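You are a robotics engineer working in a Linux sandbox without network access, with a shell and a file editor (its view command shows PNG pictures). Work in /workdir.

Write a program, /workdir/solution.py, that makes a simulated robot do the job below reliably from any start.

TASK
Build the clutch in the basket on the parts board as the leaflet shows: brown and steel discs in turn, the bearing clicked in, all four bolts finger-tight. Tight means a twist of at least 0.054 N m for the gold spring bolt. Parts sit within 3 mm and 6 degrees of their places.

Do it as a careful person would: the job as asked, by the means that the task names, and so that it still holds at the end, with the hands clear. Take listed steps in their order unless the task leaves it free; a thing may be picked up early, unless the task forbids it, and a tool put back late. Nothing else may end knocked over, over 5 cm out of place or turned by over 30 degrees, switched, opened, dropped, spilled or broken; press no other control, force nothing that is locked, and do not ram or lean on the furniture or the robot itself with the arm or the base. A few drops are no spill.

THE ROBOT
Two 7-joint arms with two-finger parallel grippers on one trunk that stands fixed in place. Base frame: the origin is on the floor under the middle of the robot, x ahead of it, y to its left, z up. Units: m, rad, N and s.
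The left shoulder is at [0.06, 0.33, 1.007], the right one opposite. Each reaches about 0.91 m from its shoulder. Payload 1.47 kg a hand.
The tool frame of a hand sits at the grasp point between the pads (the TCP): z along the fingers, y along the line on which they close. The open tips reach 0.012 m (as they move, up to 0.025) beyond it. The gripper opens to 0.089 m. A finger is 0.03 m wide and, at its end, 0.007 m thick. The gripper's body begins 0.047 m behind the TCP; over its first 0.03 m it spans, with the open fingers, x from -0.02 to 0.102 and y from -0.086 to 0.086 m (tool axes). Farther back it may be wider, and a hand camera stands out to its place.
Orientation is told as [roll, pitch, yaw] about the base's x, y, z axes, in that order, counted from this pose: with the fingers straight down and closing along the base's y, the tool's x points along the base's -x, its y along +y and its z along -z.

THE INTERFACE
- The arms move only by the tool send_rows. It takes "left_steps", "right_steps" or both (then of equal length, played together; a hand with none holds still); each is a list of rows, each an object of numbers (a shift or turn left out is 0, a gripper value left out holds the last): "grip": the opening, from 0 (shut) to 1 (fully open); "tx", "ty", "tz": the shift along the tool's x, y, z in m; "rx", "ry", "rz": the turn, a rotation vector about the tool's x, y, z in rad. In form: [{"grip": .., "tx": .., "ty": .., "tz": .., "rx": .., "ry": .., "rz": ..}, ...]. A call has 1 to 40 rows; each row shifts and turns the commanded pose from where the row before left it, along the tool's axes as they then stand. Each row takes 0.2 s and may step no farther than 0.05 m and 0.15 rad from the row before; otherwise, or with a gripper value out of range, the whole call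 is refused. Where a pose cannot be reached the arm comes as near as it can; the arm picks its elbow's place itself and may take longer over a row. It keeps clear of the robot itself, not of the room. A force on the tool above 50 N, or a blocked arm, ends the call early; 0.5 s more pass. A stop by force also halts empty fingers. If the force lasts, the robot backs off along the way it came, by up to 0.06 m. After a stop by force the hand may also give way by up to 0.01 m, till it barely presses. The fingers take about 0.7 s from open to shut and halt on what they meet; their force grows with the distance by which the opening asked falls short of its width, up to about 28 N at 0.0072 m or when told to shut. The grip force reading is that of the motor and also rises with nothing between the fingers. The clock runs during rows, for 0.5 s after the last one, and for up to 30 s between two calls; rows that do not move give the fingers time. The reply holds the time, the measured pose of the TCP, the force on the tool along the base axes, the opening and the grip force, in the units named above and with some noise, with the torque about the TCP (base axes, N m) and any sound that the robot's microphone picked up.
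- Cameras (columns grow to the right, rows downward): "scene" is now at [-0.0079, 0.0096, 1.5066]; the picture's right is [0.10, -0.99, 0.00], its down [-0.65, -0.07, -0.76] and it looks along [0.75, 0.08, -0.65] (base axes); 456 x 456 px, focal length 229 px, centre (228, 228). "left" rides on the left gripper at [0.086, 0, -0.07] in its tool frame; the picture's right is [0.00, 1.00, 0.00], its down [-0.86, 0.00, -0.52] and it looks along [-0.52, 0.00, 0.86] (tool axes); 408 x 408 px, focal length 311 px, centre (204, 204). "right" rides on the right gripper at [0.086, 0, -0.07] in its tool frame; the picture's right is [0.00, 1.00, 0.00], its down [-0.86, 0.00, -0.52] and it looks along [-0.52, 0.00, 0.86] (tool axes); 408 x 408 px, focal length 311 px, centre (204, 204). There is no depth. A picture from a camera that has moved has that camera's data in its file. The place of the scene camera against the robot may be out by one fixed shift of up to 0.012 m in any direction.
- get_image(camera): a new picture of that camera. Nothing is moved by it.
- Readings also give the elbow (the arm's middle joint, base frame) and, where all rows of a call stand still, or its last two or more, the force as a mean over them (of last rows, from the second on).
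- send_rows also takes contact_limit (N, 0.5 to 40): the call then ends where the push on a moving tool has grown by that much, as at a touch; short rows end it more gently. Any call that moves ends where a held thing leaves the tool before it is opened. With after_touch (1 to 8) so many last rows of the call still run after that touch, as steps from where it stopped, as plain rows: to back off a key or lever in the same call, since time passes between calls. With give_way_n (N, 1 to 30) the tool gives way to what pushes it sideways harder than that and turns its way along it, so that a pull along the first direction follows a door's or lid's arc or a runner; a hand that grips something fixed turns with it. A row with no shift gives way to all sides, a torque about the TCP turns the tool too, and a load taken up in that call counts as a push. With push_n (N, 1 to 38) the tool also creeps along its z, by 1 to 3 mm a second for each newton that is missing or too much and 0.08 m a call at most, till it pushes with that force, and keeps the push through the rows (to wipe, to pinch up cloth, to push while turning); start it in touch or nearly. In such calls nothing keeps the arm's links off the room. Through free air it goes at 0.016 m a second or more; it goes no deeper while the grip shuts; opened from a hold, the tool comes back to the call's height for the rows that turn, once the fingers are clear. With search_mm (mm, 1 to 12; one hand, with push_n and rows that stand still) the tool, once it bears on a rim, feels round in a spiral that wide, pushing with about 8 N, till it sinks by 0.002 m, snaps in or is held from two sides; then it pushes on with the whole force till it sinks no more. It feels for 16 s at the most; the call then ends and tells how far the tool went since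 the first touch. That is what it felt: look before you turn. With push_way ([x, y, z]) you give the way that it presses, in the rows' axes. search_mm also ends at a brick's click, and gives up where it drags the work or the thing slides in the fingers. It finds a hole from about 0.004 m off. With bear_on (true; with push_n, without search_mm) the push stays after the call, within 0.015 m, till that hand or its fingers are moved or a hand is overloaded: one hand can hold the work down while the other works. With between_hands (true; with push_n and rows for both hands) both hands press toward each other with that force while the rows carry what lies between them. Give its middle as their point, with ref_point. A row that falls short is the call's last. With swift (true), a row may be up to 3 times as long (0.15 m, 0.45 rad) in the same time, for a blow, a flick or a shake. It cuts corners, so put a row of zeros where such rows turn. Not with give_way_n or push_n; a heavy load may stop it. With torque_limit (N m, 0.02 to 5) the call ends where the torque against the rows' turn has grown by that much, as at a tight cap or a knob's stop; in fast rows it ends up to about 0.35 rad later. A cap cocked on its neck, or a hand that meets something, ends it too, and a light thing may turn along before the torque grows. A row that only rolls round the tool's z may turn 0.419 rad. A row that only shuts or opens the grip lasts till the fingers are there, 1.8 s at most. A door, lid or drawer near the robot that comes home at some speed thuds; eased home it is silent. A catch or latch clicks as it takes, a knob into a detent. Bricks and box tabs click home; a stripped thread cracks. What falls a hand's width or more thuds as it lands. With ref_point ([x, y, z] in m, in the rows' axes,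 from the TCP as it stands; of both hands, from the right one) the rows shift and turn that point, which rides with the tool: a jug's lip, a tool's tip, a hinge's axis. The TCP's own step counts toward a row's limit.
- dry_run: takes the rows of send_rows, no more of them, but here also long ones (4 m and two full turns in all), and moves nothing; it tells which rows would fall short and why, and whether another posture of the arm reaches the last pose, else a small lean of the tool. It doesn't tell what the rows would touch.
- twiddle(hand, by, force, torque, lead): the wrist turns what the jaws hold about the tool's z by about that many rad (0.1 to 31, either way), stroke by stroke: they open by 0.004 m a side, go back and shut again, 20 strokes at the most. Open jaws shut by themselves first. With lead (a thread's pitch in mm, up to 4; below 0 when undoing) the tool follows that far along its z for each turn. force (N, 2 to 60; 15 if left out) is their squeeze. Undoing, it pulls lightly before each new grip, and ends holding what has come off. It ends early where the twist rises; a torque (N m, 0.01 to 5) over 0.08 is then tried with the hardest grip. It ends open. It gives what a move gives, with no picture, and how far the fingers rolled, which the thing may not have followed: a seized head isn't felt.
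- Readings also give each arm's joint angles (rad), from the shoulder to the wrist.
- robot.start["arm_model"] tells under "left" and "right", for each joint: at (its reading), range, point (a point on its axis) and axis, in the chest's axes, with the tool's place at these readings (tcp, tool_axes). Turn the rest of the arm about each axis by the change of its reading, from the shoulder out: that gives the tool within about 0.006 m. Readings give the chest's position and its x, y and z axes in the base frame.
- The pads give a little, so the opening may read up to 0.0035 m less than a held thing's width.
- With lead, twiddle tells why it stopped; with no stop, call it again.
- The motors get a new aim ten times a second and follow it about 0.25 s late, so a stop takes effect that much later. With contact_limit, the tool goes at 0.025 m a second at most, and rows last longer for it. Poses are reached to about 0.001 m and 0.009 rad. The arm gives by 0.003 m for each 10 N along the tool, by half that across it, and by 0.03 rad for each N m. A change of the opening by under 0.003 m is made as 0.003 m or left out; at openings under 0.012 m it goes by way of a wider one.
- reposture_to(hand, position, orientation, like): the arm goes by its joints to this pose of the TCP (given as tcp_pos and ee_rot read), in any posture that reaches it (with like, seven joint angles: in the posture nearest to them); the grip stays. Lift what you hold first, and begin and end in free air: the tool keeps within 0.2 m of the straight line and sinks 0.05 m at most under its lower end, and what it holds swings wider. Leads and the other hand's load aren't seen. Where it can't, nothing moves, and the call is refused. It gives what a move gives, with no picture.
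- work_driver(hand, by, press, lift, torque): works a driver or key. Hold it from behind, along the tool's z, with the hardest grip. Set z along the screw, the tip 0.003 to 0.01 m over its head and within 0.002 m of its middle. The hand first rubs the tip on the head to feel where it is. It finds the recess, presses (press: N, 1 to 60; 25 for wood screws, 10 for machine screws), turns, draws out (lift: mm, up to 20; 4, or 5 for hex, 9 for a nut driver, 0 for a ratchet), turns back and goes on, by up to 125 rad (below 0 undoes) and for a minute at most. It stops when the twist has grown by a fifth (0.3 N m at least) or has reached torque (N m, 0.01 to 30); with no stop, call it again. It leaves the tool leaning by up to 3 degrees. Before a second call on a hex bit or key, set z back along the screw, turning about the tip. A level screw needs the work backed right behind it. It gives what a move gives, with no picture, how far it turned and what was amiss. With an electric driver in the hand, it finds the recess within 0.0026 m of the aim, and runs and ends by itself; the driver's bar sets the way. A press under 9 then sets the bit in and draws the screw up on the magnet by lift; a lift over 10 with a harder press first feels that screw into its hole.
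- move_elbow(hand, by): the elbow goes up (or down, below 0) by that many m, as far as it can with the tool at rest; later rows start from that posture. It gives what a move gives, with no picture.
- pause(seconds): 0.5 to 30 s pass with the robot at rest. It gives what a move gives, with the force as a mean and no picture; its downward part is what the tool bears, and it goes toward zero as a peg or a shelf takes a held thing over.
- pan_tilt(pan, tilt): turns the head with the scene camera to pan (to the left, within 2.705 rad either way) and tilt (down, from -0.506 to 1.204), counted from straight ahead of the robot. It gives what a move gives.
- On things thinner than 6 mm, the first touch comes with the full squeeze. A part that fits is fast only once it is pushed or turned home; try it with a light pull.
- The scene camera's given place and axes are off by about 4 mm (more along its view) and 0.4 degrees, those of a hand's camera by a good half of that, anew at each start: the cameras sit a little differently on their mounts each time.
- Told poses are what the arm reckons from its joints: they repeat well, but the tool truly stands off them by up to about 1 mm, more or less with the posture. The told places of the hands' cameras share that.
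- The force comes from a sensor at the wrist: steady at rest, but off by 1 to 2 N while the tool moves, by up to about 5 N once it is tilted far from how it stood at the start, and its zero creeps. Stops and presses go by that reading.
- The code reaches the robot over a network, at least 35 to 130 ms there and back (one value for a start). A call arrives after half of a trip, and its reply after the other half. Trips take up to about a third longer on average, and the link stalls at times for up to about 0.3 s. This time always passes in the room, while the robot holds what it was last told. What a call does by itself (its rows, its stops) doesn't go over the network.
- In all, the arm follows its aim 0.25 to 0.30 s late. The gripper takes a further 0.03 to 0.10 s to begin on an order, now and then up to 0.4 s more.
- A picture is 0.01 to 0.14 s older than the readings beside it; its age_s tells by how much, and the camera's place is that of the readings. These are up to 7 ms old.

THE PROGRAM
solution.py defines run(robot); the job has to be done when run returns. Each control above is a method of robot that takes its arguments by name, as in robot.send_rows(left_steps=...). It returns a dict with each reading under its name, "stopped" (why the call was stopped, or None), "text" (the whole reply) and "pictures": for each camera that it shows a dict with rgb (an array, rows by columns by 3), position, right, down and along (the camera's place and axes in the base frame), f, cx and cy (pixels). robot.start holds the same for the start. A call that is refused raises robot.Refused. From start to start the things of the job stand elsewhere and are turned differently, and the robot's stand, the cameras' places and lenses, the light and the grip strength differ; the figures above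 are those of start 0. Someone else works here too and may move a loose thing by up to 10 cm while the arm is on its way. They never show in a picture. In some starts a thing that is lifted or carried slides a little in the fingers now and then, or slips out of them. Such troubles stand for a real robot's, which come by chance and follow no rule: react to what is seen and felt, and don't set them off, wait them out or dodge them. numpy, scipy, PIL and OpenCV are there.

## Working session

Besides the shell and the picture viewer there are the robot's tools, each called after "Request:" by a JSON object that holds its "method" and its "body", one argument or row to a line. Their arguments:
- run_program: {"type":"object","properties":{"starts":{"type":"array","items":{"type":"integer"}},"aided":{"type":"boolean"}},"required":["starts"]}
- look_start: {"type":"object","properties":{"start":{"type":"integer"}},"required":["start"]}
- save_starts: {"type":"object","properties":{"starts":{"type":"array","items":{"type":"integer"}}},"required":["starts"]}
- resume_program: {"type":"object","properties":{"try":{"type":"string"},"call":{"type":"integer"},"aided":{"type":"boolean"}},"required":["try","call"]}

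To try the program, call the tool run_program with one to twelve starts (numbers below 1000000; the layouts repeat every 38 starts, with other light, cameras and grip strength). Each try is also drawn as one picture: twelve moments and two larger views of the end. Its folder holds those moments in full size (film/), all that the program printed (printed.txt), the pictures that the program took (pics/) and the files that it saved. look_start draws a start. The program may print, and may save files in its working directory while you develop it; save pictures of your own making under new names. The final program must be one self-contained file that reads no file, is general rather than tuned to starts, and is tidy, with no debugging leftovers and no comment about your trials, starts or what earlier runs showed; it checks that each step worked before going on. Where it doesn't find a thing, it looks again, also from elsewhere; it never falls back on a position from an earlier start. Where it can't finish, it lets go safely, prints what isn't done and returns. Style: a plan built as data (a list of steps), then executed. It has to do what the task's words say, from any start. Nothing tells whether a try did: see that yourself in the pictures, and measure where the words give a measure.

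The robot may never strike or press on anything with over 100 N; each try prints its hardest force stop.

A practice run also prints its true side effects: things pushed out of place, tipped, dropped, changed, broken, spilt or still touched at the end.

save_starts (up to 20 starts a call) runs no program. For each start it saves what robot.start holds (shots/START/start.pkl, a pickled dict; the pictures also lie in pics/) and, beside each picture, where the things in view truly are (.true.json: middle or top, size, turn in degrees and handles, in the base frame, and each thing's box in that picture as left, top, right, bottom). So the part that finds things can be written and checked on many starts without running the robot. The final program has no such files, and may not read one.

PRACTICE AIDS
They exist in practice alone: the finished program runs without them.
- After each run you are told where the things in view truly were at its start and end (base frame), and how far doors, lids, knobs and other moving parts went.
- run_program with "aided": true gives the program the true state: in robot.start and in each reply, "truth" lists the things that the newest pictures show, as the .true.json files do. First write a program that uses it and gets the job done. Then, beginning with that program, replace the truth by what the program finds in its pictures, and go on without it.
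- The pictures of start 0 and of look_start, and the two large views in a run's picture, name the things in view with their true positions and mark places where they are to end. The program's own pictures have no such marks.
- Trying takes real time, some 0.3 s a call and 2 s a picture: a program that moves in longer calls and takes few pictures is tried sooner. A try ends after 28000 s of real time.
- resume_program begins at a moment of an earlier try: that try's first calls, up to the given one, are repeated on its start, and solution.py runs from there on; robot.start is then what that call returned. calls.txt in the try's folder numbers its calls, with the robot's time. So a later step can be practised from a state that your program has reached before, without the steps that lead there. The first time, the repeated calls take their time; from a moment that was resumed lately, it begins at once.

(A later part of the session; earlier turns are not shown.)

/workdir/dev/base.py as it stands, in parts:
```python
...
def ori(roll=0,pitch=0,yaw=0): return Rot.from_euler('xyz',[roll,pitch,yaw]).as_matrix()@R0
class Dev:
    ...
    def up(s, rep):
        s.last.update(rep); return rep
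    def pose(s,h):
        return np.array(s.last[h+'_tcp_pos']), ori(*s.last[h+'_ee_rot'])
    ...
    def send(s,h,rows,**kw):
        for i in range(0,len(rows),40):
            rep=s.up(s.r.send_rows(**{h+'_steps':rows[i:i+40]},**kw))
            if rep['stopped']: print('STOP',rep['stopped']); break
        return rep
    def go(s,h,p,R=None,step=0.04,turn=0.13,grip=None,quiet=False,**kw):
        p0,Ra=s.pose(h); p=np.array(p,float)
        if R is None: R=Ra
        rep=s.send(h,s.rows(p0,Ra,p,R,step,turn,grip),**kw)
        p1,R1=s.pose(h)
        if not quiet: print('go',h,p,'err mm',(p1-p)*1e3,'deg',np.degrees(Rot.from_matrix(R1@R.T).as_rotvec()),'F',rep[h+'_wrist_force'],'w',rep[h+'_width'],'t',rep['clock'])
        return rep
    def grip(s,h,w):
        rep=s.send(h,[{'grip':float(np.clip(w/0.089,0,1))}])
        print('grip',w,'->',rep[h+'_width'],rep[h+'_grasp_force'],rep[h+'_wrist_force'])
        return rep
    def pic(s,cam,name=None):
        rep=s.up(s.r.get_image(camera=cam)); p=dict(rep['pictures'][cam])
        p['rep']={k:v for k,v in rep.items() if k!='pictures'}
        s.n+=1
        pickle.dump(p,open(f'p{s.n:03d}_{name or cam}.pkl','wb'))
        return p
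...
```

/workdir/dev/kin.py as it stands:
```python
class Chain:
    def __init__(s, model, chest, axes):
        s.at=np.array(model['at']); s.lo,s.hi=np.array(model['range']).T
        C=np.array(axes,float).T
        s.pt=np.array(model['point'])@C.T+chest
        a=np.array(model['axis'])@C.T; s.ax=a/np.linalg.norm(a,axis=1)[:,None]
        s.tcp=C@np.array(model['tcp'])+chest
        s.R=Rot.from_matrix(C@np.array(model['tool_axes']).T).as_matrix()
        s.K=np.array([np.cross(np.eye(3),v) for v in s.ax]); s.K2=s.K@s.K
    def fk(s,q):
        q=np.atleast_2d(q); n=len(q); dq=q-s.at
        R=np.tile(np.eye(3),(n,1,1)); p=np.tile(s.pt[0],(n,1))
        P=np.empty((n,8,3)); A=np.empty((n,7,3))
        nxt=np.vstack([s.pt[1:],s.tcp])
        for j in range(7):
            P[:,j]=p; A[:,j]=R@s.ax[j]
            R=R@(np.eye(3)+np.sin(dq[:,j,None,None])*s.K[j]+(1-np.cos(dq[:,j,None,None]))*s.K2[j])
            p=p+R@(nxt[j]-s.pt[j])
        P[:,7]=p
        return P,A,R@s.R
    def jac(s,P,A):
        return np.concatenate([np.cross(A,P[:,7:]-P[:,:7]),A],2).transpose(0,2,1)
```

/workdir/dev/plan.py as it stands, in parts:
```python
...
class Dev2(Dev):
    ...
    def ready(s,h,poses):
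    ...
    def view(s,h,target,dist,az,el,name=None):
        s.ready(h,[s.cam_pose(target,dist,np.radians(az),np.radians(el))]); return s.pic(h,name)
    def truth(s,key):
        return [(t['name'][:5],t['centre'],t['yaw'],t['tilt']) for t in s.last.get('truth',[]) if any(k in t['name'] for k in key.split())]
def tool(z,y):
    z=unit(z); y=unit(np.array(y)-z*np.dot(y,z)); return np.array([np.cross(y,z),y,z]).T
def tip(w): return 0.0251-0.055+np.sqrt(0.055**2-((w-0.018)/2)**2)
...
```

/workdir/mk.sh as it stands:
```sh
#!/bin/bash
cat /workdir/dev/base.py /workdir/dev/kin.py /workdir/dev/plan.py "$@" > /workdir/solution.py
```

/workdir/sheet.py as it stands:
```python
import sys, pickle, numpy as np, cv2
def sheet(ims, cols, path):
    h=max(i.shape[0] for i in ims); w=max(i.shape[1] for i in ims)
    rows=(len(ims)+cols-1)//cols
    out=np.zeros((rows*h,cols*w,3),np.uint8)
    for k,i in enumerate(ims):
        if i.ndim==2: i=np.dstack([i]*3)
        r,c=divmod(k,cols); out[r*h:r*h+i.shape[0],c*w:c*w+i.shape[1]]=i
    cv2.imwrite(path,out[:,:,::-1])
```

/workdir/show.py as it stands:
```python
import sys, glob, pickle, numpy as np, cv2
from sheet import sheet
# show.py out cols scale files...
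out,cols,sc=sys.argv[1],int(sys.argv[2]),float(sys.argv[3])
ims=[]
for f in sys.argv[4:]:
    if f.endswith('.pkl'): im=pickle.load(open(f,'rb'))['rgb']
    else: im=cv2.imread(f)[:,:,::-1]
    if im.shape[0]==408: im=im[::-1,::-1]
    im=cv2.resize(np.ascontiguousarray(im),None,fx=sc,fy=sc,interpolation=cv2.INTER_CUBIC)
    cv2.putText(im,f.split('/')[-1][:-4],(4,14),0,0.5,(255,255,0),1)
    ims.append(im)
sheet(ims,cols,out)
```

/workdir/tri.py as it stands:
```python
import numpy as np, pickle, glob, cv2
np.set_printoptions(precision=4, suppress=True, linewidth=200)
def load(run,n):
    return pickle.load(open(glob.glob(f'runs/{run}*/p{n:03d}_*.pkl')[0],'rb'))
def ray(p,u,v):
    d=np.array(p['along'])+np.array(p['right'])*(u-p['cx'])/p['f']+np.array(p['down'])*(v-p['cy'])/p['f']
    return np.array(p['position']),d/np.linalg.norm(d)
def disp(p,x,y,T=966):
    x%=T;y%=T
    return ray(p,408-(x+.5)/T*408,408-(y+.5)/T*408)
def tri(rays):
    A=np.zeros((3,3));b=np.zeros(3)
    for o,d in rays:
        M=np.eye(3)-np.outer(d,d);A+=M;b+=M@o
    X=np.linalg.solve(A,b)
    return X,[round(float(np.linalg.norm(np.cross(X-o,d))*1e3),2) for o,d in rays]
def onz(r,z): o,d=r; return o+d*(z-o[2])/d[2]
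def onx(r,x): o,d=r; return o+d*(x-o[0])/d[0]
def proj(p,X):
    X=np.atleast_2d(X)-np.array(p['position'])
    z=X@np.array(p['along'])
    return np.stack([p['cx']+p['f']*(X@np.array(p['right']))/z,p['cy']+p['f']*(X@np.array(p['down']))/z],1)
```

```bash
cd /workdir; R=$(ls -d runs/* | tail -1); echo $R; cut -c1-420 $R/printed.txt;  python3 show.py v/a.png 4 1.15 $R/p00[2-9]* $R/p01*
```

```text
runs/009_start2
ready right [0.2485 0.6745 0.2022 1.291  0.2676 1.349  1.1218] cost 0.22 direct 260.72
  repost [ 0.0015 -0.0045 -0.0012  0.008   0.0044 -0.009  -0.0008] None 4.8s [ 0.2125 -0.0125 -0.3829]
grip 0.016 -> 0.0155 0.0 [-0.1, 0.0, -0.1]
ready left [ 0.6749 -0.3749 -0.4166  2.4865 -0.1761  1.0075  1.9498] cost 4.37 direct 189.78
  repost [-0.0779  0.0099  0.0726  0.0005  0.0331 -0.0025 -0.0278] None 6.1s [-0.3    -0.1     0.2138]
go left [0.407  0.248  0.8821] err mm [ 0.5     0.2    -0.6862] deg [ 0.      0.2292 -0.0117] F [0.1, 0.1, 0.0] w 0.0155 t 14.5
grip 0 -> 0.0028 25.5 [0.1, -0.1, 0.2]
go left [0.407  0.248  0.9721] err mm [-0.3    -0.3     0.7138] deg [-0.1146 -0.1719 -0.0115] F [0.0, -0.2, -0.4] w 0.0028 t 17.6
STOP stopped in row 8 (left hand): the held thing left the tool; the commanded pose is now the measured one
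go left [0.4594 0.0672 0.9449] err mm [-15.2593  52.5107   8.4245] deg [ 4.2258 22.231   5.4642] F [-1.0, 1.8, -0.2] w 0.0 t 19.9
go left [0.4594 0.0672 0.8299] err mm [-0.9593 -0.1893 -0.3755] deg [ 0.032   0.0767 -0.3154] F [-0.3, 2.4, 0.0] w 0.0 t 22.0
[('brown', [0.68, 0.099, 0.75], -78.0, 8), ('steel', [0.551, 0.248, 0.805], -90.0, 90), ('brown', [0.445, 0.248, 0.81], -89.0, 88), ('steel', [0.587, 0.248, 0.805], -90.0, 90), ('brown', [0.479, 0.248, 0.81], -90.0, 90), ('steel', [0.623, 0.248, 0.805], -90.0, 90), ('brown', [0.515, 0.248, 0.81], -90.0, 90)]
STOP stopped in row 10 (left hand): the force on the tool changed by as much as was asked; the commanded pose now lies on the row's line, as far along as the tool got
go left [0.4594 0.0672 0.8109] err mm [0.8407 1.1107 4.9245] deg [0.0098 0.0238 0.2003] F [-0.6, 2.2, 0.5] w 0.0 t 24.8
go left [0.4602 0.0683 0.8188] err mm [-0.3 -1.2 -0.1] deg [0.0098 0.0238 0.2003] F [-0.5, 2.4, 0.0] w 0.0 t 25.9
grip 0.009 -> 0.0097 0.1 [-1.2, 2.7, 2.4]
go left [0.442  0.0748 0.8246] err mm [-0.3713  0.6737 -1.5384] deg [ 0.032   0.0767 -0.2581] F [-0.4, 2.5, -0.1] w 0.0099 t 28.9
[]
[('brown', [0.68, 0.099, 0.75], -78.0, 8), ('steel', [0.551, 0.248, 0.805], -90.0, 90), ('brown', [0.445, 0.248, 0.81], -89.0, 88), ('steel', [0.587, 0.248, 0.805], -90.0, 90), ('brown', [0.479, 0.248, 0.81], -90.0, 90), ('steel', [0.623, 0.248, 0.805], -90.0, 90), ('brown', [0.515, 0.248, 0.81], -90.0, 90), ('clutc', [0.525, 0.04, 0.782], -90.0, 0)]
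go left [0.4416 0.0755 0.9631] err mm [0.3 0.1 0.2] deg [ 0.1157 -0.0202 -0.2008] F [-0.8, 2.3, 0.1] w 0.0099 t 30.5
grip 0.016 -> 0.016 0.2 [-0.5, 2.4, -0.2]
ready left [ 0.5358  0.1415 -0.3865  2.0002  0.0628  1.011   1.6902] cost 4.56 direct 104.55
  repost [-0.0368 -0.0035  0.0395  0.0018 -0.0088 -0.002   0.0028] None 3.3s [-0.2     0.4     0.3138]
go left [0.551  0.248  0.8771] err mm [ 0.2    -0.4    -0.5862] deg [0.1146 0.0004 0.3894] F [-0.2, 0.0, 0.0] w 0.016 t 36.9
grip 0 -> 0.0015 24.4 [-0.2, -0.1, 0.1]
go left [0.551  0.248  0.9671] err mm [-0.8     0.2     0.1138] deg [ 0.172   0.1144 -0.1261] F [-0.1, 0.0, -0.7] w 0.0015 t 39.9
go left [0.4594 0.0672 0.9449] err mm [0.1407 0.3107 0.5245] deg [-0.3424 -0.0785  0.0862] F [-0.7, 2.4, -0.5] w 0.0015 t 43.2
go left [0.4594 0.0672 0.8299] err mm [ 0.4407 -0.5893 -0.0755] deg [0.1376 0.033  0.0858] F [-0.5, 2.5, -0.4] w 0.0015 t 45.1
[('brown', [0.68, 0.099, 0.75], -78.0, 8), ('steel', [0.524, 0.041, 0.811], -121.0, 164), ('brown', [0.445, 0.248, 0.81], -89.0, 88), ('steel', [0.587, 0.248, 0.805], -90.0, 90), ('brown', [0.479, 0.248, 0.81], -90.0, 90), ('steel', [0.623, 0.248, 0.805], -90.0, 90), ('brown', [0.515, 0.248, 0.81], -90.0, 90)]
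STOP stopped in row 9 (left hand): the force on the tool changed by as much as was asked; the commanded pose now lies on the row's line, as far along as the tool got
go left [0.4594 0.0672 0.8109] err mm [-0.2593 -0.2893  6.3245] deg [ 0.1157 -0.02   -0.0289] F [-0.5, 2.2, 0.3] w 0.0015 t 47.8
go left [0.4591 0.0669 0.8202] err mm [-0.3 -0.3 -0.1] deg [-0.2238  0.0585  0.0284] F [-0.5, 2.1, -0.2] w 0.0015 t 48.9
grip 0.009 -> 0.0076 0.1 [-1.4, 1.9, 2.2]
go left [0.4407 0.074  0.825 ] err mm [ 0.4287 -0.0263  0.0616] deg [0.0756 0.1827 0.0284] F [-0.5, 2.6, 0.1] w 0.008 t 52.2
[]
[('brown', [0.68, 0.099, 0.75], -78.0, 8), ('steel', [0.524, 0.04, 0.775], -121.0, 180), ('brown', [0.445, 0.248, 0.81], -89.0, 88), ('steel', [0.587, 0.248, 0.805], -90.0, 90), ('brown', [0.479, 0.248, 0.81], -90.0, 90), ('steel', [0.623, 0.248, 0.805], -90.0, 90), ('brown', [0.515, 0.248, 0.81], -90.0, 90), ('clutc', [0.525, 0.04, 0.782], -90.0, 0)]
go left [0.4411 0.074  0.9651] err mm [-1.5  0.7  0.2] deg [0.1377 0.0329 0.0285] F [-0.6, 2.7, 0.0] w 0.008 t 53.9
grip 0.016 -> 0.016 0.0 [-0.6, 2.4, -0.1]
ready left [ 0.6399 -0.2391 -0.4098  2.3765 -0.1132  0.988   1.8738] cost 4.84 direct 4.79
go left [0.443  0.248  0.9321] err mm [-1.      0.3     0.4138] deg [ 0.0003 -0.1719  0.2175] F [-0.2, 0.0, -0.1] w 0.016 t 59.0
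go left [0.443  0.248  0.8821] err mm [ 0.3     0.4    -0.3862] deg [ 0.2292 -0.0006 -0.2981] F [0.0, -0.1, 0.1] w 0.016 t 60.9
grip 0 -> 0.0028 25.0 [-0.1, -0.1, 0.1]
go left [0.443  0.248  0.9721] err mm [-0.2    -0.5     0.7138] deg [0.0566 0.2293 0.3322] F [-0.1, -0.1, -0.1] w 0.0028 t 63.9
go left [0.4593 0.0672 0.9446] err mm [ 0.9088 -0.0175  1.3315] deg [-0.2577 -0.0231 -0.086 ] F [-0.4, 2.5, -0.2] w 0.0028 t 68.1
go left [0.4593 0.0672 0.8296] err mm [ 0.1088 -0.1175 -0.2685] deg [-0.2577 -0.0231 -0.086 ] F [-0.5, 2.6, -0.3] w 0.0028 t 70.0
[('brown', [0.68, 0.099, 0.75], -78.0, 8), ('steel', [0.524, 0.04, 0.775], -121.0, 180), ('brown', [0.526, 0.04, 0.813], -134.0, 167), ('steel', [0.587, 0.248, 0.805], -90.0, 90), ('brown', [0.481, 0.248, 0.81], -89.0, 88), ('steel', [0.623, 0.248, 0.805], -90.0, 90), ('brown', [0.515, 0.248, 0.81], -90.0, 90)]
STOP stopped in row 9 (left hand): the force on the tool changed by as much as was asked; the commanded pose now lies on the row's line, as far along as the tool got
go left [0.4593 0.0672 0.8106] err mm [-0.1912 -0.4175  6.9315] deg [-0.0462 -0.1109 -0.2008] F [-0.3, 2.4, 0.6] w 0.0028 t 72.6
go left [0.4591 0.0668 0.8205] err mm [-0.4  1.  -1.3] deg [-0.1519 -0.067  -0.0861] F [-0.4, 0.7, -0.2] w 0.0028 t 74.5
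grip 0.009 -> 0.0076 0.1 [-0.1, 3.9, 2.2]
go left [0.4406 0.0762 0.8244] err mm [-0.096  -0.6575 -0.599 ] deg [-0.046  -0.111  -0.0289] F [-0.4, 2.6, -0.1] w 0.008 t 78.2
[]
[('brown', [0.68, 0.099, 0.75], -78.0, 8), ('steel', [0.524, 0.04, 0.775], -121.0, 180), ('brown', [0.527, 0.04, 0.793], -134.0, 162), ('steel', [0.587, 0.248, 0.805], -90.0, 90), ('brown', [0.481, 0.248, 0.81], -89.0, 88), ('steel', [0.623, 0.248, 0.805], -90.0, 90), ('brown', [0.515, 0.248, 0.81], -90.0, 90), ('clutc', [0.525, 0.04, 0.782], -90.0, 0)]
go left [0.4405 0.0755 0.9638] err mm [0.6 0.1 0.6] deg [-0.17    0.1884  0.0282] F [-0.4, 2.4, 0.0] w 0.008 t 80.7
```

View /workdir/v/a.png

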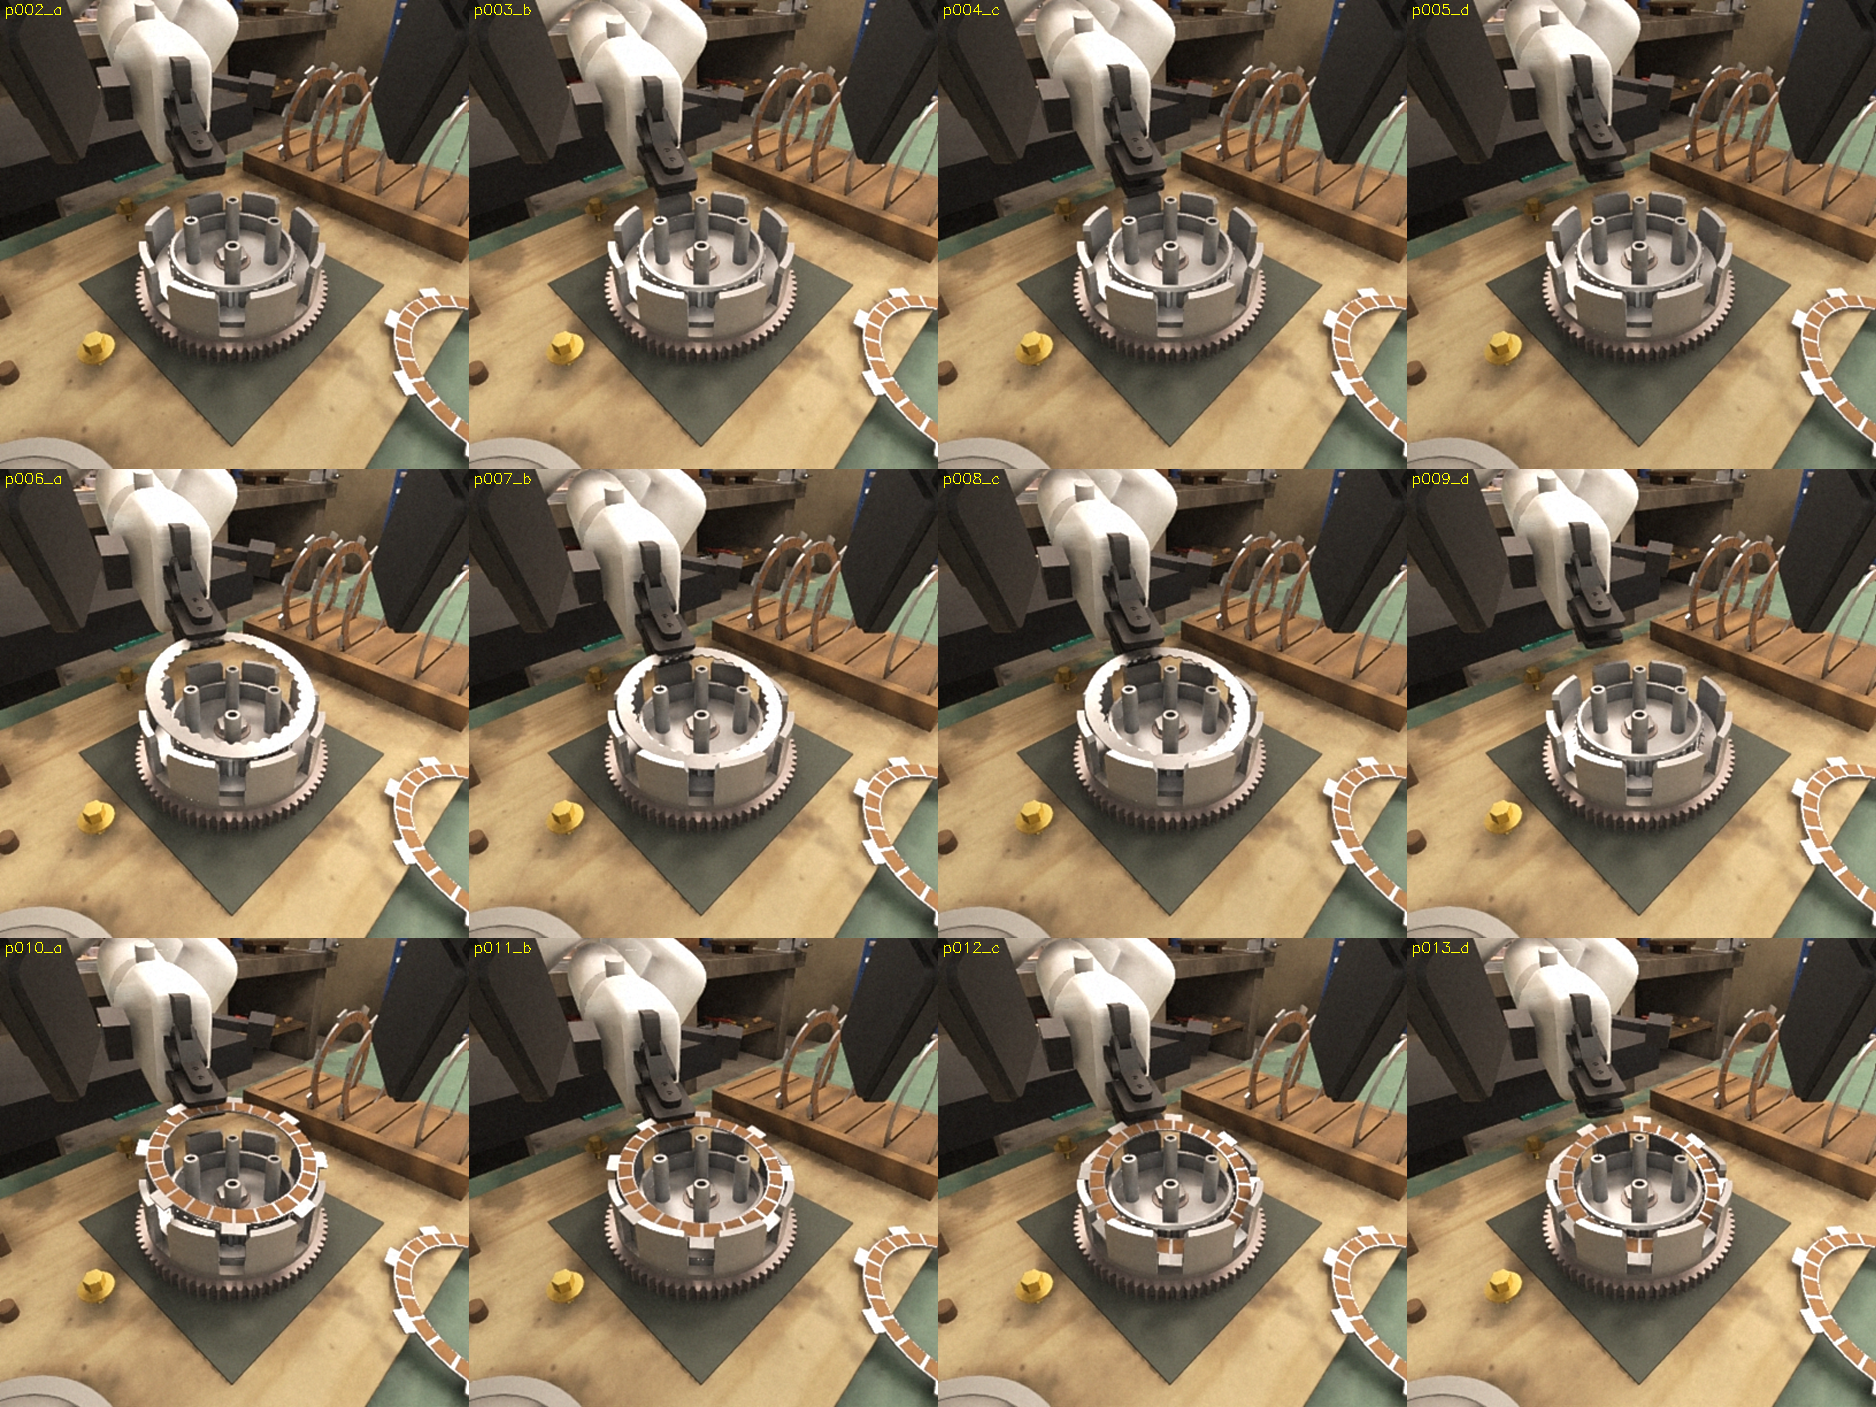

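```bash
cd /workdir; python3 -c "
from tri import *
def ony(r,y): o,d=r; return o+d*(y-o[1])/d[1]
def m(n,name,q,dy):
    p=load('008',n); X=ony(disp(p,*q,T=612),0.2-dy)-np.array([.45,.2,1]); print(n,name,(X[[0,2]]*1e3).round(1),end='; ')
m(5,'tip L',(294,968),.015);m(5,'tip R',(320,968),.015);m(5,'step L',(278,945),.008);m(5,'step R',(335,945),.008);m(5,'pivot L',(270,868),.012);m(5,'pivot R',(342,868),.012);m(5,'link L',(189,829),.007);m(5,'link R',(424,829),.007);m(5,'body L',(179,740),.012);m(5,'body R',(434,740),.012);m(5,'body bot',(306,795),.02)
m(8,'pad',(1497,966),.0065);m(8,'pad',(1565,966),.0065);m(8,'padtop',(1497,882),.0065);m(8,'boss',(1514,950),.012);m(8,'boss',(1548,950),.012);m(8,'body',(1477,800),.045);m(8,'body',(1608,800),.045);m(8,'box',(1394,718),.02);m(8,'box',(1389,622),.02)
m(7,'cam',(1062,885),.012);m(7,'cam',(1046,906),.012);m(7,'cam',(1014,886),.012);m(7,'body top',(866,790),.03);m(7,'body top',(969,790),.03);m(7,'wrist',(739,640),.0);m(7,'wrist',(972,640),.0);m(7,'flange',(866,745),0)
m(1,'link',(192,293),.007);m(1,'link',(421,293),.007);m(1,'tip',(238,397),.015);m(1,'tip',(376,397),.015);m(1,'knuckle',(228,340),.01)
m(3,'link',(834,320),.007);m(3,'link',(1005,320),.007)
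"
cat > dev/e6.py <<'E'
def run(robot):
    d=Dev2(robot)
    d.ready('left',[([0.55,0.1,0.95],ori(yaw=np.pi))])
    def st(n): print(n,(d.pose('left')[0]-[0.55,0.1,0.95])*1e3,d.last['left_ee_rot'],d.last['left_joint angles'],d.last['clock'])
    for i in range(4): d.send('left',[{}]); st('zero')
    for i in range(2): d.up(robot.pause(seconds=1)); st('pause')
    for i in range(6): d.send('left',[{'tx':0.0003}]); st('x .3')
    for i in range(6): d.send('left',[{'tx':-0.0003}]); st('x -.3')
    for i in range(4): d.send('left',[{'ty':0.001}]); st('y 1')
    for i in range(4): d.send('left',[{'ty':-0.001}]); st('y -1')
    for i in range(4):
        d.send('left',[{'tz':0.02}]); st('z 20'); d.send('left',[{'tz':-0.02}]); st('z -20')
    for i in range(5): d.send('left',[{'tz':0.002}]); st('z 2')
    for i in range(3):
        p=d.pic('left'); print(p['position'],p['along'],p['right'])
    print(p['rep'])
E
./mk.sh dev/e6.py
```

```text
5 tip L [ -3.9 -20.8]; 5 tip R [  7.8 -20.9]; 5 step L [-11.3 -11.9]; 5 step R [ 14.9 -12. ]; 5 pivot L [-14.   23.7]; 5 pivot R [17.5 23.5]; 5 link L [-49.8  40.7]; 5 link R [54.1 40.2]; 5 body L [-51.   77.1]; 5 body R [55.6 76.7]; 5 body bot [ 1.8 54. ]; 8 pad [-14.7 -21.4]; 8 pad [ 17.1 -21.5]; 8 padtop [-14.1  17.9]; 8 boss [ -6.5 -12.4]; 8 boss [  8.9 -12.4]; 8 body [-18.2  51.1]; 8 body [28.8 51. ]; 8 box [-53.4  84.9]; 8 box [-53.5 119.9]; 7 cam [108.3  87.1]; 7 cam [97.3 71.4]; 7 cam [72.9 86.3]; 7 body top [-33.4 152.9]; 7 body top [ 36.  153.1]; 7 wrist [-123.1  256.3]; 7 wrist [ 39.2 257.2]; 7 flange [-35.9 187.1]; 1 link [-85.2  71.7]; 1 link [87.4 71.9]; 1 tip [-51.2  -7.6]; 1 tip [54.5 -7.4]; 1 knuckle [-58.5  36.1]; 3 link [-63.3  51. ]; 3 link [66.9 51.2]; 
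```

Request:
{"method": "run_program", "body": {
  "starts": [2]
}}

```text
start 2: the program ran to its end; ended at 44 s after 43 calls; force stops 0; side effects: none; picture: runs/010_start2/film.png
truly, at the start (base frame, m): brown friction disc middle [0.407, 0.248, 0.81], turned -90.0 degrees; steel clutch disc middle [0.551, 0.248, 0.805], turned -90.0 degrees; brown friction disc middle [0.443, 0.248, 0.81], turned -90.0 degrees; steel clutch disc middle [0.587, 0.248, 0.805], turned -90.0 degrees; brown friction disc middle [0.479, 0.248, 0.81], turned -90.0 degrees; steel clutch disc middle [0.623, 0.248, 0.805], turned -90.0 degrees; brown friction disc middle [0.515, 0.248, 0.81], turned -90.0 degrees; four-cup pressure plate middle [0.585, -0.14, 0.765], turned -90.0 degrees; red clutch spring middle [0.385, -0.159, 0.766], turned -63.0 degrees; red clutch spring middle [0.67, -0.098, 0.754], turned -12.0 degrees; red clutch spring middle [0.464, -0.182, 0.766], turned -179.0 degrees; red clutch spring middle [0.564, -0.33, 0.754], turned 23.0 degrees; black lifter pin middle [0.481, -0.309, 0.761], turned 10.0 degrees; gold spring bolt middle [0.395, 0.034, 0.763], turned 127.0 degrees; gold spring bolt middle [0.72, -0.24, 0.751], turned 67.0 degrees; gold spring bolt middle [0.517, -0.061, 0.763], turned -166.0 degrees
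truly, at the end (base frame, m): brown friction disc middle [0.407, 0.248, 0.81], turned -90.0 degrees; steel clutch disc middle [0.551, 0.248, 0.805], turned -90.0 degrees; brown friction disc middle [0.443, 0.248, 0.81], turned -90.0 degrees; steel clutch disc middle [0.587, 0.248, 0.805], turned -90.0 degrees; brown friction disc middle [0.479, 0.248, 0.81], turned -90.0 degrees; steel clutch disc middle [0.623, 0.248, 0.805], turned -90.0 degrees; brown friction disc middle [0.515, 0.248, 0.81], turned -90.0 degrees; four-cup pressure plate middle [0.585, -0.14, 0.765], turned -90.0 degrees; red clutch spring middle [0.385, -0.159, 0.766], turned -63.0 degrees; red clutch spring middle [0.67, -0.098, 0.754], turned -12.0 degrees; red clutch spring middle [0.464, -0.182, 0.766], turned -179.0 degrees; red clutch spring middle [0.564, -0.33, 0.754], turned 23.0 degrees; black lifter pin middle [0.481, -0.309, 0.761], turned 10.0 degrees; gold spring bolt middle [0.395, 0.034, 0.763], turned 127.0 degrees; gold spring bolt middle [0.72, -0.24, 0.751], turned 67.0 degrees; gold spring bolt middle [0.517, -0.061, 0.763], turned -166.0 degrees
1.121, 0.396] 22.9
x -.3 [ 0.  -0.6  1. ] [0.002, -0.002, 3.138] [0.613, 0.257, -0.194, 1.772, 0.056, 1.121, 0.396] 23.8
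y 1 [ 0.  -0.6  1. ] [0.002, -0.002, 3.138] [0.613, 0.257, -0.194, 1.772, 0.056, 1.121, 0.396] 24.7
y 1 [ 0.2 -2.6  1.2] [0.002, -0.002, 3.138] [0.614, 0.258, -0.192, 1.766, 0.056, 1.122, 0.4] 25.6
y 1 [ 0.2 -3.6  1.1] [0.002, -0.002, 3.138] [0.614, 0.26, -0.19, 1.765, 0.056, 1.122, 0.401] 26.5
y 1 [ 0.3 -4.6  1. ] [0.002, -0.002, 3.138] [0.616, 0.262, -0.19, 1.761, 0.056, 1.124, 0.403] 27.4
y -1 [ 0.3 -3.6  1. ] [0.002, -0.002, 3.138] [0.614, 0.262, -0.19, 1.765, 0.056, 1.122, 0.401] 28.4
y -1 [ 0.1 -2.6  0.9] [0.002, -0.002, 3.138] [0.613, 0.26, -0.192, 1.766, 0.056, 1.122, 0.4] 29.3
y -1 [ 0.1 -1.6  1.1] [0.002, -0.002, 3.138] [0.613, 0.258, -0.192, 1.768, 0.056, 1.122, 0.398] 30.2
y -1 [ 0.2 -0.4  1. ] [0.002, -0.002, 3.138] [0.611, 0.257, -0.192, 1.772, 0.056, 1.121, 0.396] 31.1
z 20 [ -0.1  -0.2 -19.2] [0.002, -0.002, 3.138] [0.609, 0.272, -0.188, 1.808, 0.059, 1.068, 0.394] 32.0
z -20 [-0.1  0.1  1.5] [0.002, -0.002, 3.138] [0.607, 0.253, -0.188, 1.773, 0.054, 1.121, 0.398] 32.9
z 20 [  0.5  -0.2 -18.1] [0.002, -0.002, 3.138] [0.604, 0.274, -0.185, 1.803, 0.059, 1.07, 0.394] 34.0
z -20 [-0.3  0.1  0.6] [0.002, -0.002, 3.138] [0.604, 0.255, -0.185, 1.773, 0.054, 1.119, 0.398] 34.9
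z 20 [  0.5  -0.3 -19. ] [0.002, -0.002, 3.138] [0.6, 0.274, -0.182, 1.805, 0.058, 1.068, 0.394] 35.8
z -20 [-0.4  0.   0.6] [0.002, -0.002, 3.138] [0.6, 0.253, -0.18, 1.775, 0.052, 1.119, 0.398] 36.7
z 20 [ -0.4  -0.3 -19.2] [0.002, -0.002, 3.138] [0.656, 0.274, -0.243, 1.808, 0.077, 1.068, 0.382] 37.7
z -20 [0.  0.1 0.7] [0.002, -0.002, 3.138] [0.654, 0.257, -0.241, 1.773, 0.07, 1.121, 0.386] 38.6
z 2 [-0.1  0.2 -1.6] [0.002, -0.002, 3.138] [0.654, 0.26, -0.241, 1.775, 0.07, 1.115, 0.386] 39.5
z 2 [ 0.5  0.  -3.5] [0.002, -0.002, 3.138] [0.654, 0.262, -0.241, 1.778, 0.072, 1.11, 0.386] 40.5
z 2 [ 0.3  0.3 -4.7] [0.002, -0.002, 3.138] [0.653, 0.262, -0.241, 1.782, 0.072, 1.107, 0.386] 41.4
z 2 [ 0.3  0.2 -6.6] [0.002, -0.002, 3.138] [0.653, 0.264, -0.241, 1.785, 0.072, 1.101, 0.384] 42.3
z 2 [ 0.  -0.6 -8.6] [0.002, -0.002, 3.138] [0.654, 0.267, -0.239, 1.787, 0.073, 1.096, 0.386] 43.2
[0.6358 0.0979 1.0115] [-0.5189  0.0021 -0.8548] [-0.0054 -1.      0.0009]
[0.6358 0.098  1.0115] [-0.5189  0.0021 -0.8548] [-0.0053 -1.      0.0009]
[0.6358 0.098  1.0115] [-0.5189  0.0021 -0.8548] [-0.0054 -1.      0.0009]
{'stopped': None, 'text': 'taken', 'taken': ''}
```

```bash
cd /workdir; R=$(ls -d runs/* | tail -1); head -30 $R/printed.txt | cut -c1-200
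```

```text
ready left [ 0.3842  0.2509  0.0609  1.7756 -0.0169  1.1155  0.4506] cost 0.06 direct 0.07
go left [0.55 0.1  0.95] err mm [-0.2 -0.2  0.4] deg [-0.1145  0.1147 -0.0911] F [-0.2, 0.1, -0.1] w 0.0888 t 5.8
zero [-0.1 -0.8  0.8] [0.002, -0.002, 3.138] [0.613, 0.257, -0.194, 1.772, 0.056, 1.121, 0.396] 6.7
zero [-0.1 -0.8  0.9] [0.002, -0.002, 3.138] [0.613, 0.257, -0.194, 1.772, 0.056, 1.121, 0.396] 7.6
zero [-0.1 -0.8  0.9] [0.002, -0.002, 3.138] [0.613, 0.257, -0.194, 1.772, 0.056, 1.121, 0.396] 8.5
zero [-0.1 -0.8  0.9] [0.002, -0.002, 3.138] [0.613, 0.257, -0.194, 1.772, 0.056, 1.121, 0.396] 9.4
pause [-0.1 -0.8  0.9] [0.002, -0.002, 3.138] [0.613, 0.257, -0.194, 1.772, 0.056, 1.121, 0.396] 11.1
pause [-0.1 -0.8  0.9] [0.002, -0.002, 3.138] [0.613, 0.257, -0.194, 1.772, 0.056, 1.121, 0.396] 12.7
x .3 [-0.1 -0.8  0.9] [0.002, -0.002, 3.138] [0.613, 0.257, -0.194, 1.772, 0.056, 1.121, 0.396] 13.6
x .3 [-0.1 -0.8  0.9] [0.002, -0.002, 3.138] [0.613, 0.257, -0.194, 1.772, 0.056, 1.121, 0.396] 14.5
x .3 [ 1.2 -0.7  0.9] [0.002, -0.002, 3.138] [0.611, 0.258, -0.194, 1.766, 0.058, 1.122, 0.396] 15.5
x .3 [ 1.1 -0.7  0.9] [0.002, -0.002, 3.138] [0.611, 0.258, -0.194, 1.766, 0.058, 1.122, 0.396] 16.4
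x .3 [ 1.1 -0.7  0.9] [0.002, -0.002, 3.138] [0.611, 0.258, -0.194, 1.766, 0.058, 1.122, 0.396] 17.3
x .3 [ 2.1 -0.5  0.9] [0.002, -0.002, 3.138] [0.611, 0.262, -0.194, 1.763, 0.058, 1.122, 0.394] 18.2
x -.3 [ 2.1 -0.6  0.9] [0.002, -0.002, 3.138] [0.611, 0.262, -0.194, 1.763, 0.058, 1.122, 0.394] 19.2
x -.3 [ 0.8 -0.5  1.2] [0.002, -0.002, 3.138] [0.611, 0.258, -0.194, 1.766, 0.058, 1.122, 0.396] 20.1
x -.3 [ 0.9 -0.5  1.2] [0.002, -0.002, 3.138] [0.611, 0.258, -0.194, 1.766, 0.058, 1.122, 0.396] 21.0
x -.3 [ 0.9 -0.5  1.2] [0.002, -0.002, 3.138] [0.611, 0.258, -0.194, 1.766, 0.058, 1.122, 0.396] 21.9
x -.3 [ 0.  -0.7  0.9] [0.002, -0.002, 3.138] [0.613, 0.257, -0.194, 1.772, 0.056, 1.121, 0.396] 22.9
x -.3 [ 0.  -0.6  1. ] [0.002, -0.002, 3.138] [0.613, 0.257, -0.194, 1.772, 0.056, 1.121, 0.396] 23.8
y 1 [ 0.  -0.6  1. ] [0.002, -0.002, 3.138] [0.613, 0.257, -0.194, 1.772, 0.056, 1.121, 0.396] 24.7
y 1 [ 0.2 -2.6  1.2] [0.002, -0.002, 3.138] [0.614, 0.258, -0.192, 1.766, 0.056, 1.122, 0.4] 25.6
y 1 [ 0.2 -3.6  1.1] [0.002, -0.002, 3.138] [0.614, 0.26, -0.19, 1.765, 0.056, 1.122, 0.401] 26.5
y 1 [ 0.3 -4.6  1. ] [0.002, -0.002, 3.138] [0.616, 0.262, -0.19, 1.761, 0.056, 1.124, 0.403] 27.4
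y -1 [ 0.3 -3.6  1. ] [0.002, -0.002, 3.138] [0.614, 0.262, -0.19, 1.765, 0.056, 1.122, 0.401] 28.4
y -1 [ 0.1 -2.6  0.9] [0.002, -0.002, 3.138] [0.613, 0.26, -0.192, 1.766, 0.056, 1.122, 0.4] 29.3
y -1 [ 0.1 -1.6  1.1] [0.002, -0.002, 3.138] [0.613, 0.258, -0.192, 1.768, 0.056, 1.122, 0.398] 30.2
y -1 [ 0.2 -0.4  1. ] [0.002, -0.002, 3.138] [0.611, 0.257, -0.192, 1.772, 0.056, 1.121, 0.396] 31.1
z 20 [ -0.1  -0.2 -19.2] [0.002, -0.002, 3.138] [0.609, 0.272, -0.188, 1.808, 0.059, 1.068, 0.394] 32.0
z -20 [-0.1  0.1  1.5] [0.002, -0.002, 3.138] [0.607, 0.253, -0.188, 1.773, 0.054, 1.121, 0.398] 32.9
```

```bash
cd /workdir; cat >> dev/plan.py <<'E'
def pitch_down(u,tilt):
    Z=np.array([0,0,1.]); return u*np.cos(tilt)-Z*np.sin(tilt), Z*np.cos(tilt)+u*np.sin(tilt)
def hdir(deg): return np.array([np.cos(np.radians(deg)),np.sin(np.radians(deg)),0])
E
cat > dev/e7.py <<'E'
def run(robot):
    d=Dev2(robot); rng=np.random.default_rng()
    B=np.array([0.525,0.04,0])
    d.view('right',B+[0,0,0.80],0.24,135,35,'b')
    for k,slot in enumerate([0,4,1,5,2,6,3]):
        brown=slot<4
        C=B+[-0.118+0.036*slot,0.208,0.810 if brown else 0.805]
        a=np.radians(22.5 if brown else 0)
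        zt=np.array([0,-np.sin(a),-np.cos(a)])
        Rg=tool(zt,[1,0,0])
        over=0.004 if brown else 0.0065
        off=0.054-over+tip(0.003)
        pg=C-zt*off
        tl=rng.uniform(7,12); e=rng.uniform(-1,1,2); az=rng.uniform(-1,1) if brown else rng.uniform(-20,0)
        u=hdir(az); zp,n=pitch_down(u,np.radians(tl))
        Rp=tool(zp,n)
        Cp=B+[e[0]*1e-3,e[1]*1e-3,0.812-0.054*np.sin(np.radians(tl))]
        pp=Cp-zp*off
        up=pg+[0,0,0.135]
        seq=[(pg+[0,0,0.05],Rg),(pg,Rg),(up,Rg),(pp+[0,0,0.15],Rp),(pp,Rp)]
        d.grip('left',0.016)
        d.ready('left',seq)
        d.go('left',pg,Rg,step=0.01,quiet=1); d.grip('left',0)
        d.go('left',up,Rg,step=0.03,quiet=1); d.go('left',pp+[0,0,0.15],Rp,quiet=1)
        d.go('left',pp+[0,0,0.012],Rp,step=0.03,quiet=1)
        d.go('left',pp-[0,0,0.002],Rp,step=0.003,contact_limit=2)
        d.go('left',d.pose('left')[0]+[0,0,0.003],Rp,quiet=1)
        d.grip('left',0.009)
        rep=d.go('left',d.pose('left')[0]-zp*0.025,Rp,step=0.004,quiet=1); d.pic('right','d'); d.up(robot.pause(seconds=.5))
        T=[t for t in d.truth('disc') if abs(t[1][1]-B[1])<0.1]
        print('RES',k,'tilt %.0f e %.1f %.1f az %.1f'%(tl,*e,az),T)
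        d.go('left',d.pose('left')[0]+[0,0,0.14],Rp,quiet=1)
        if any(abs(t[3])<178 for t in T): break
E
./mk.sh dev/e7.py
```

```text
(no output)
```

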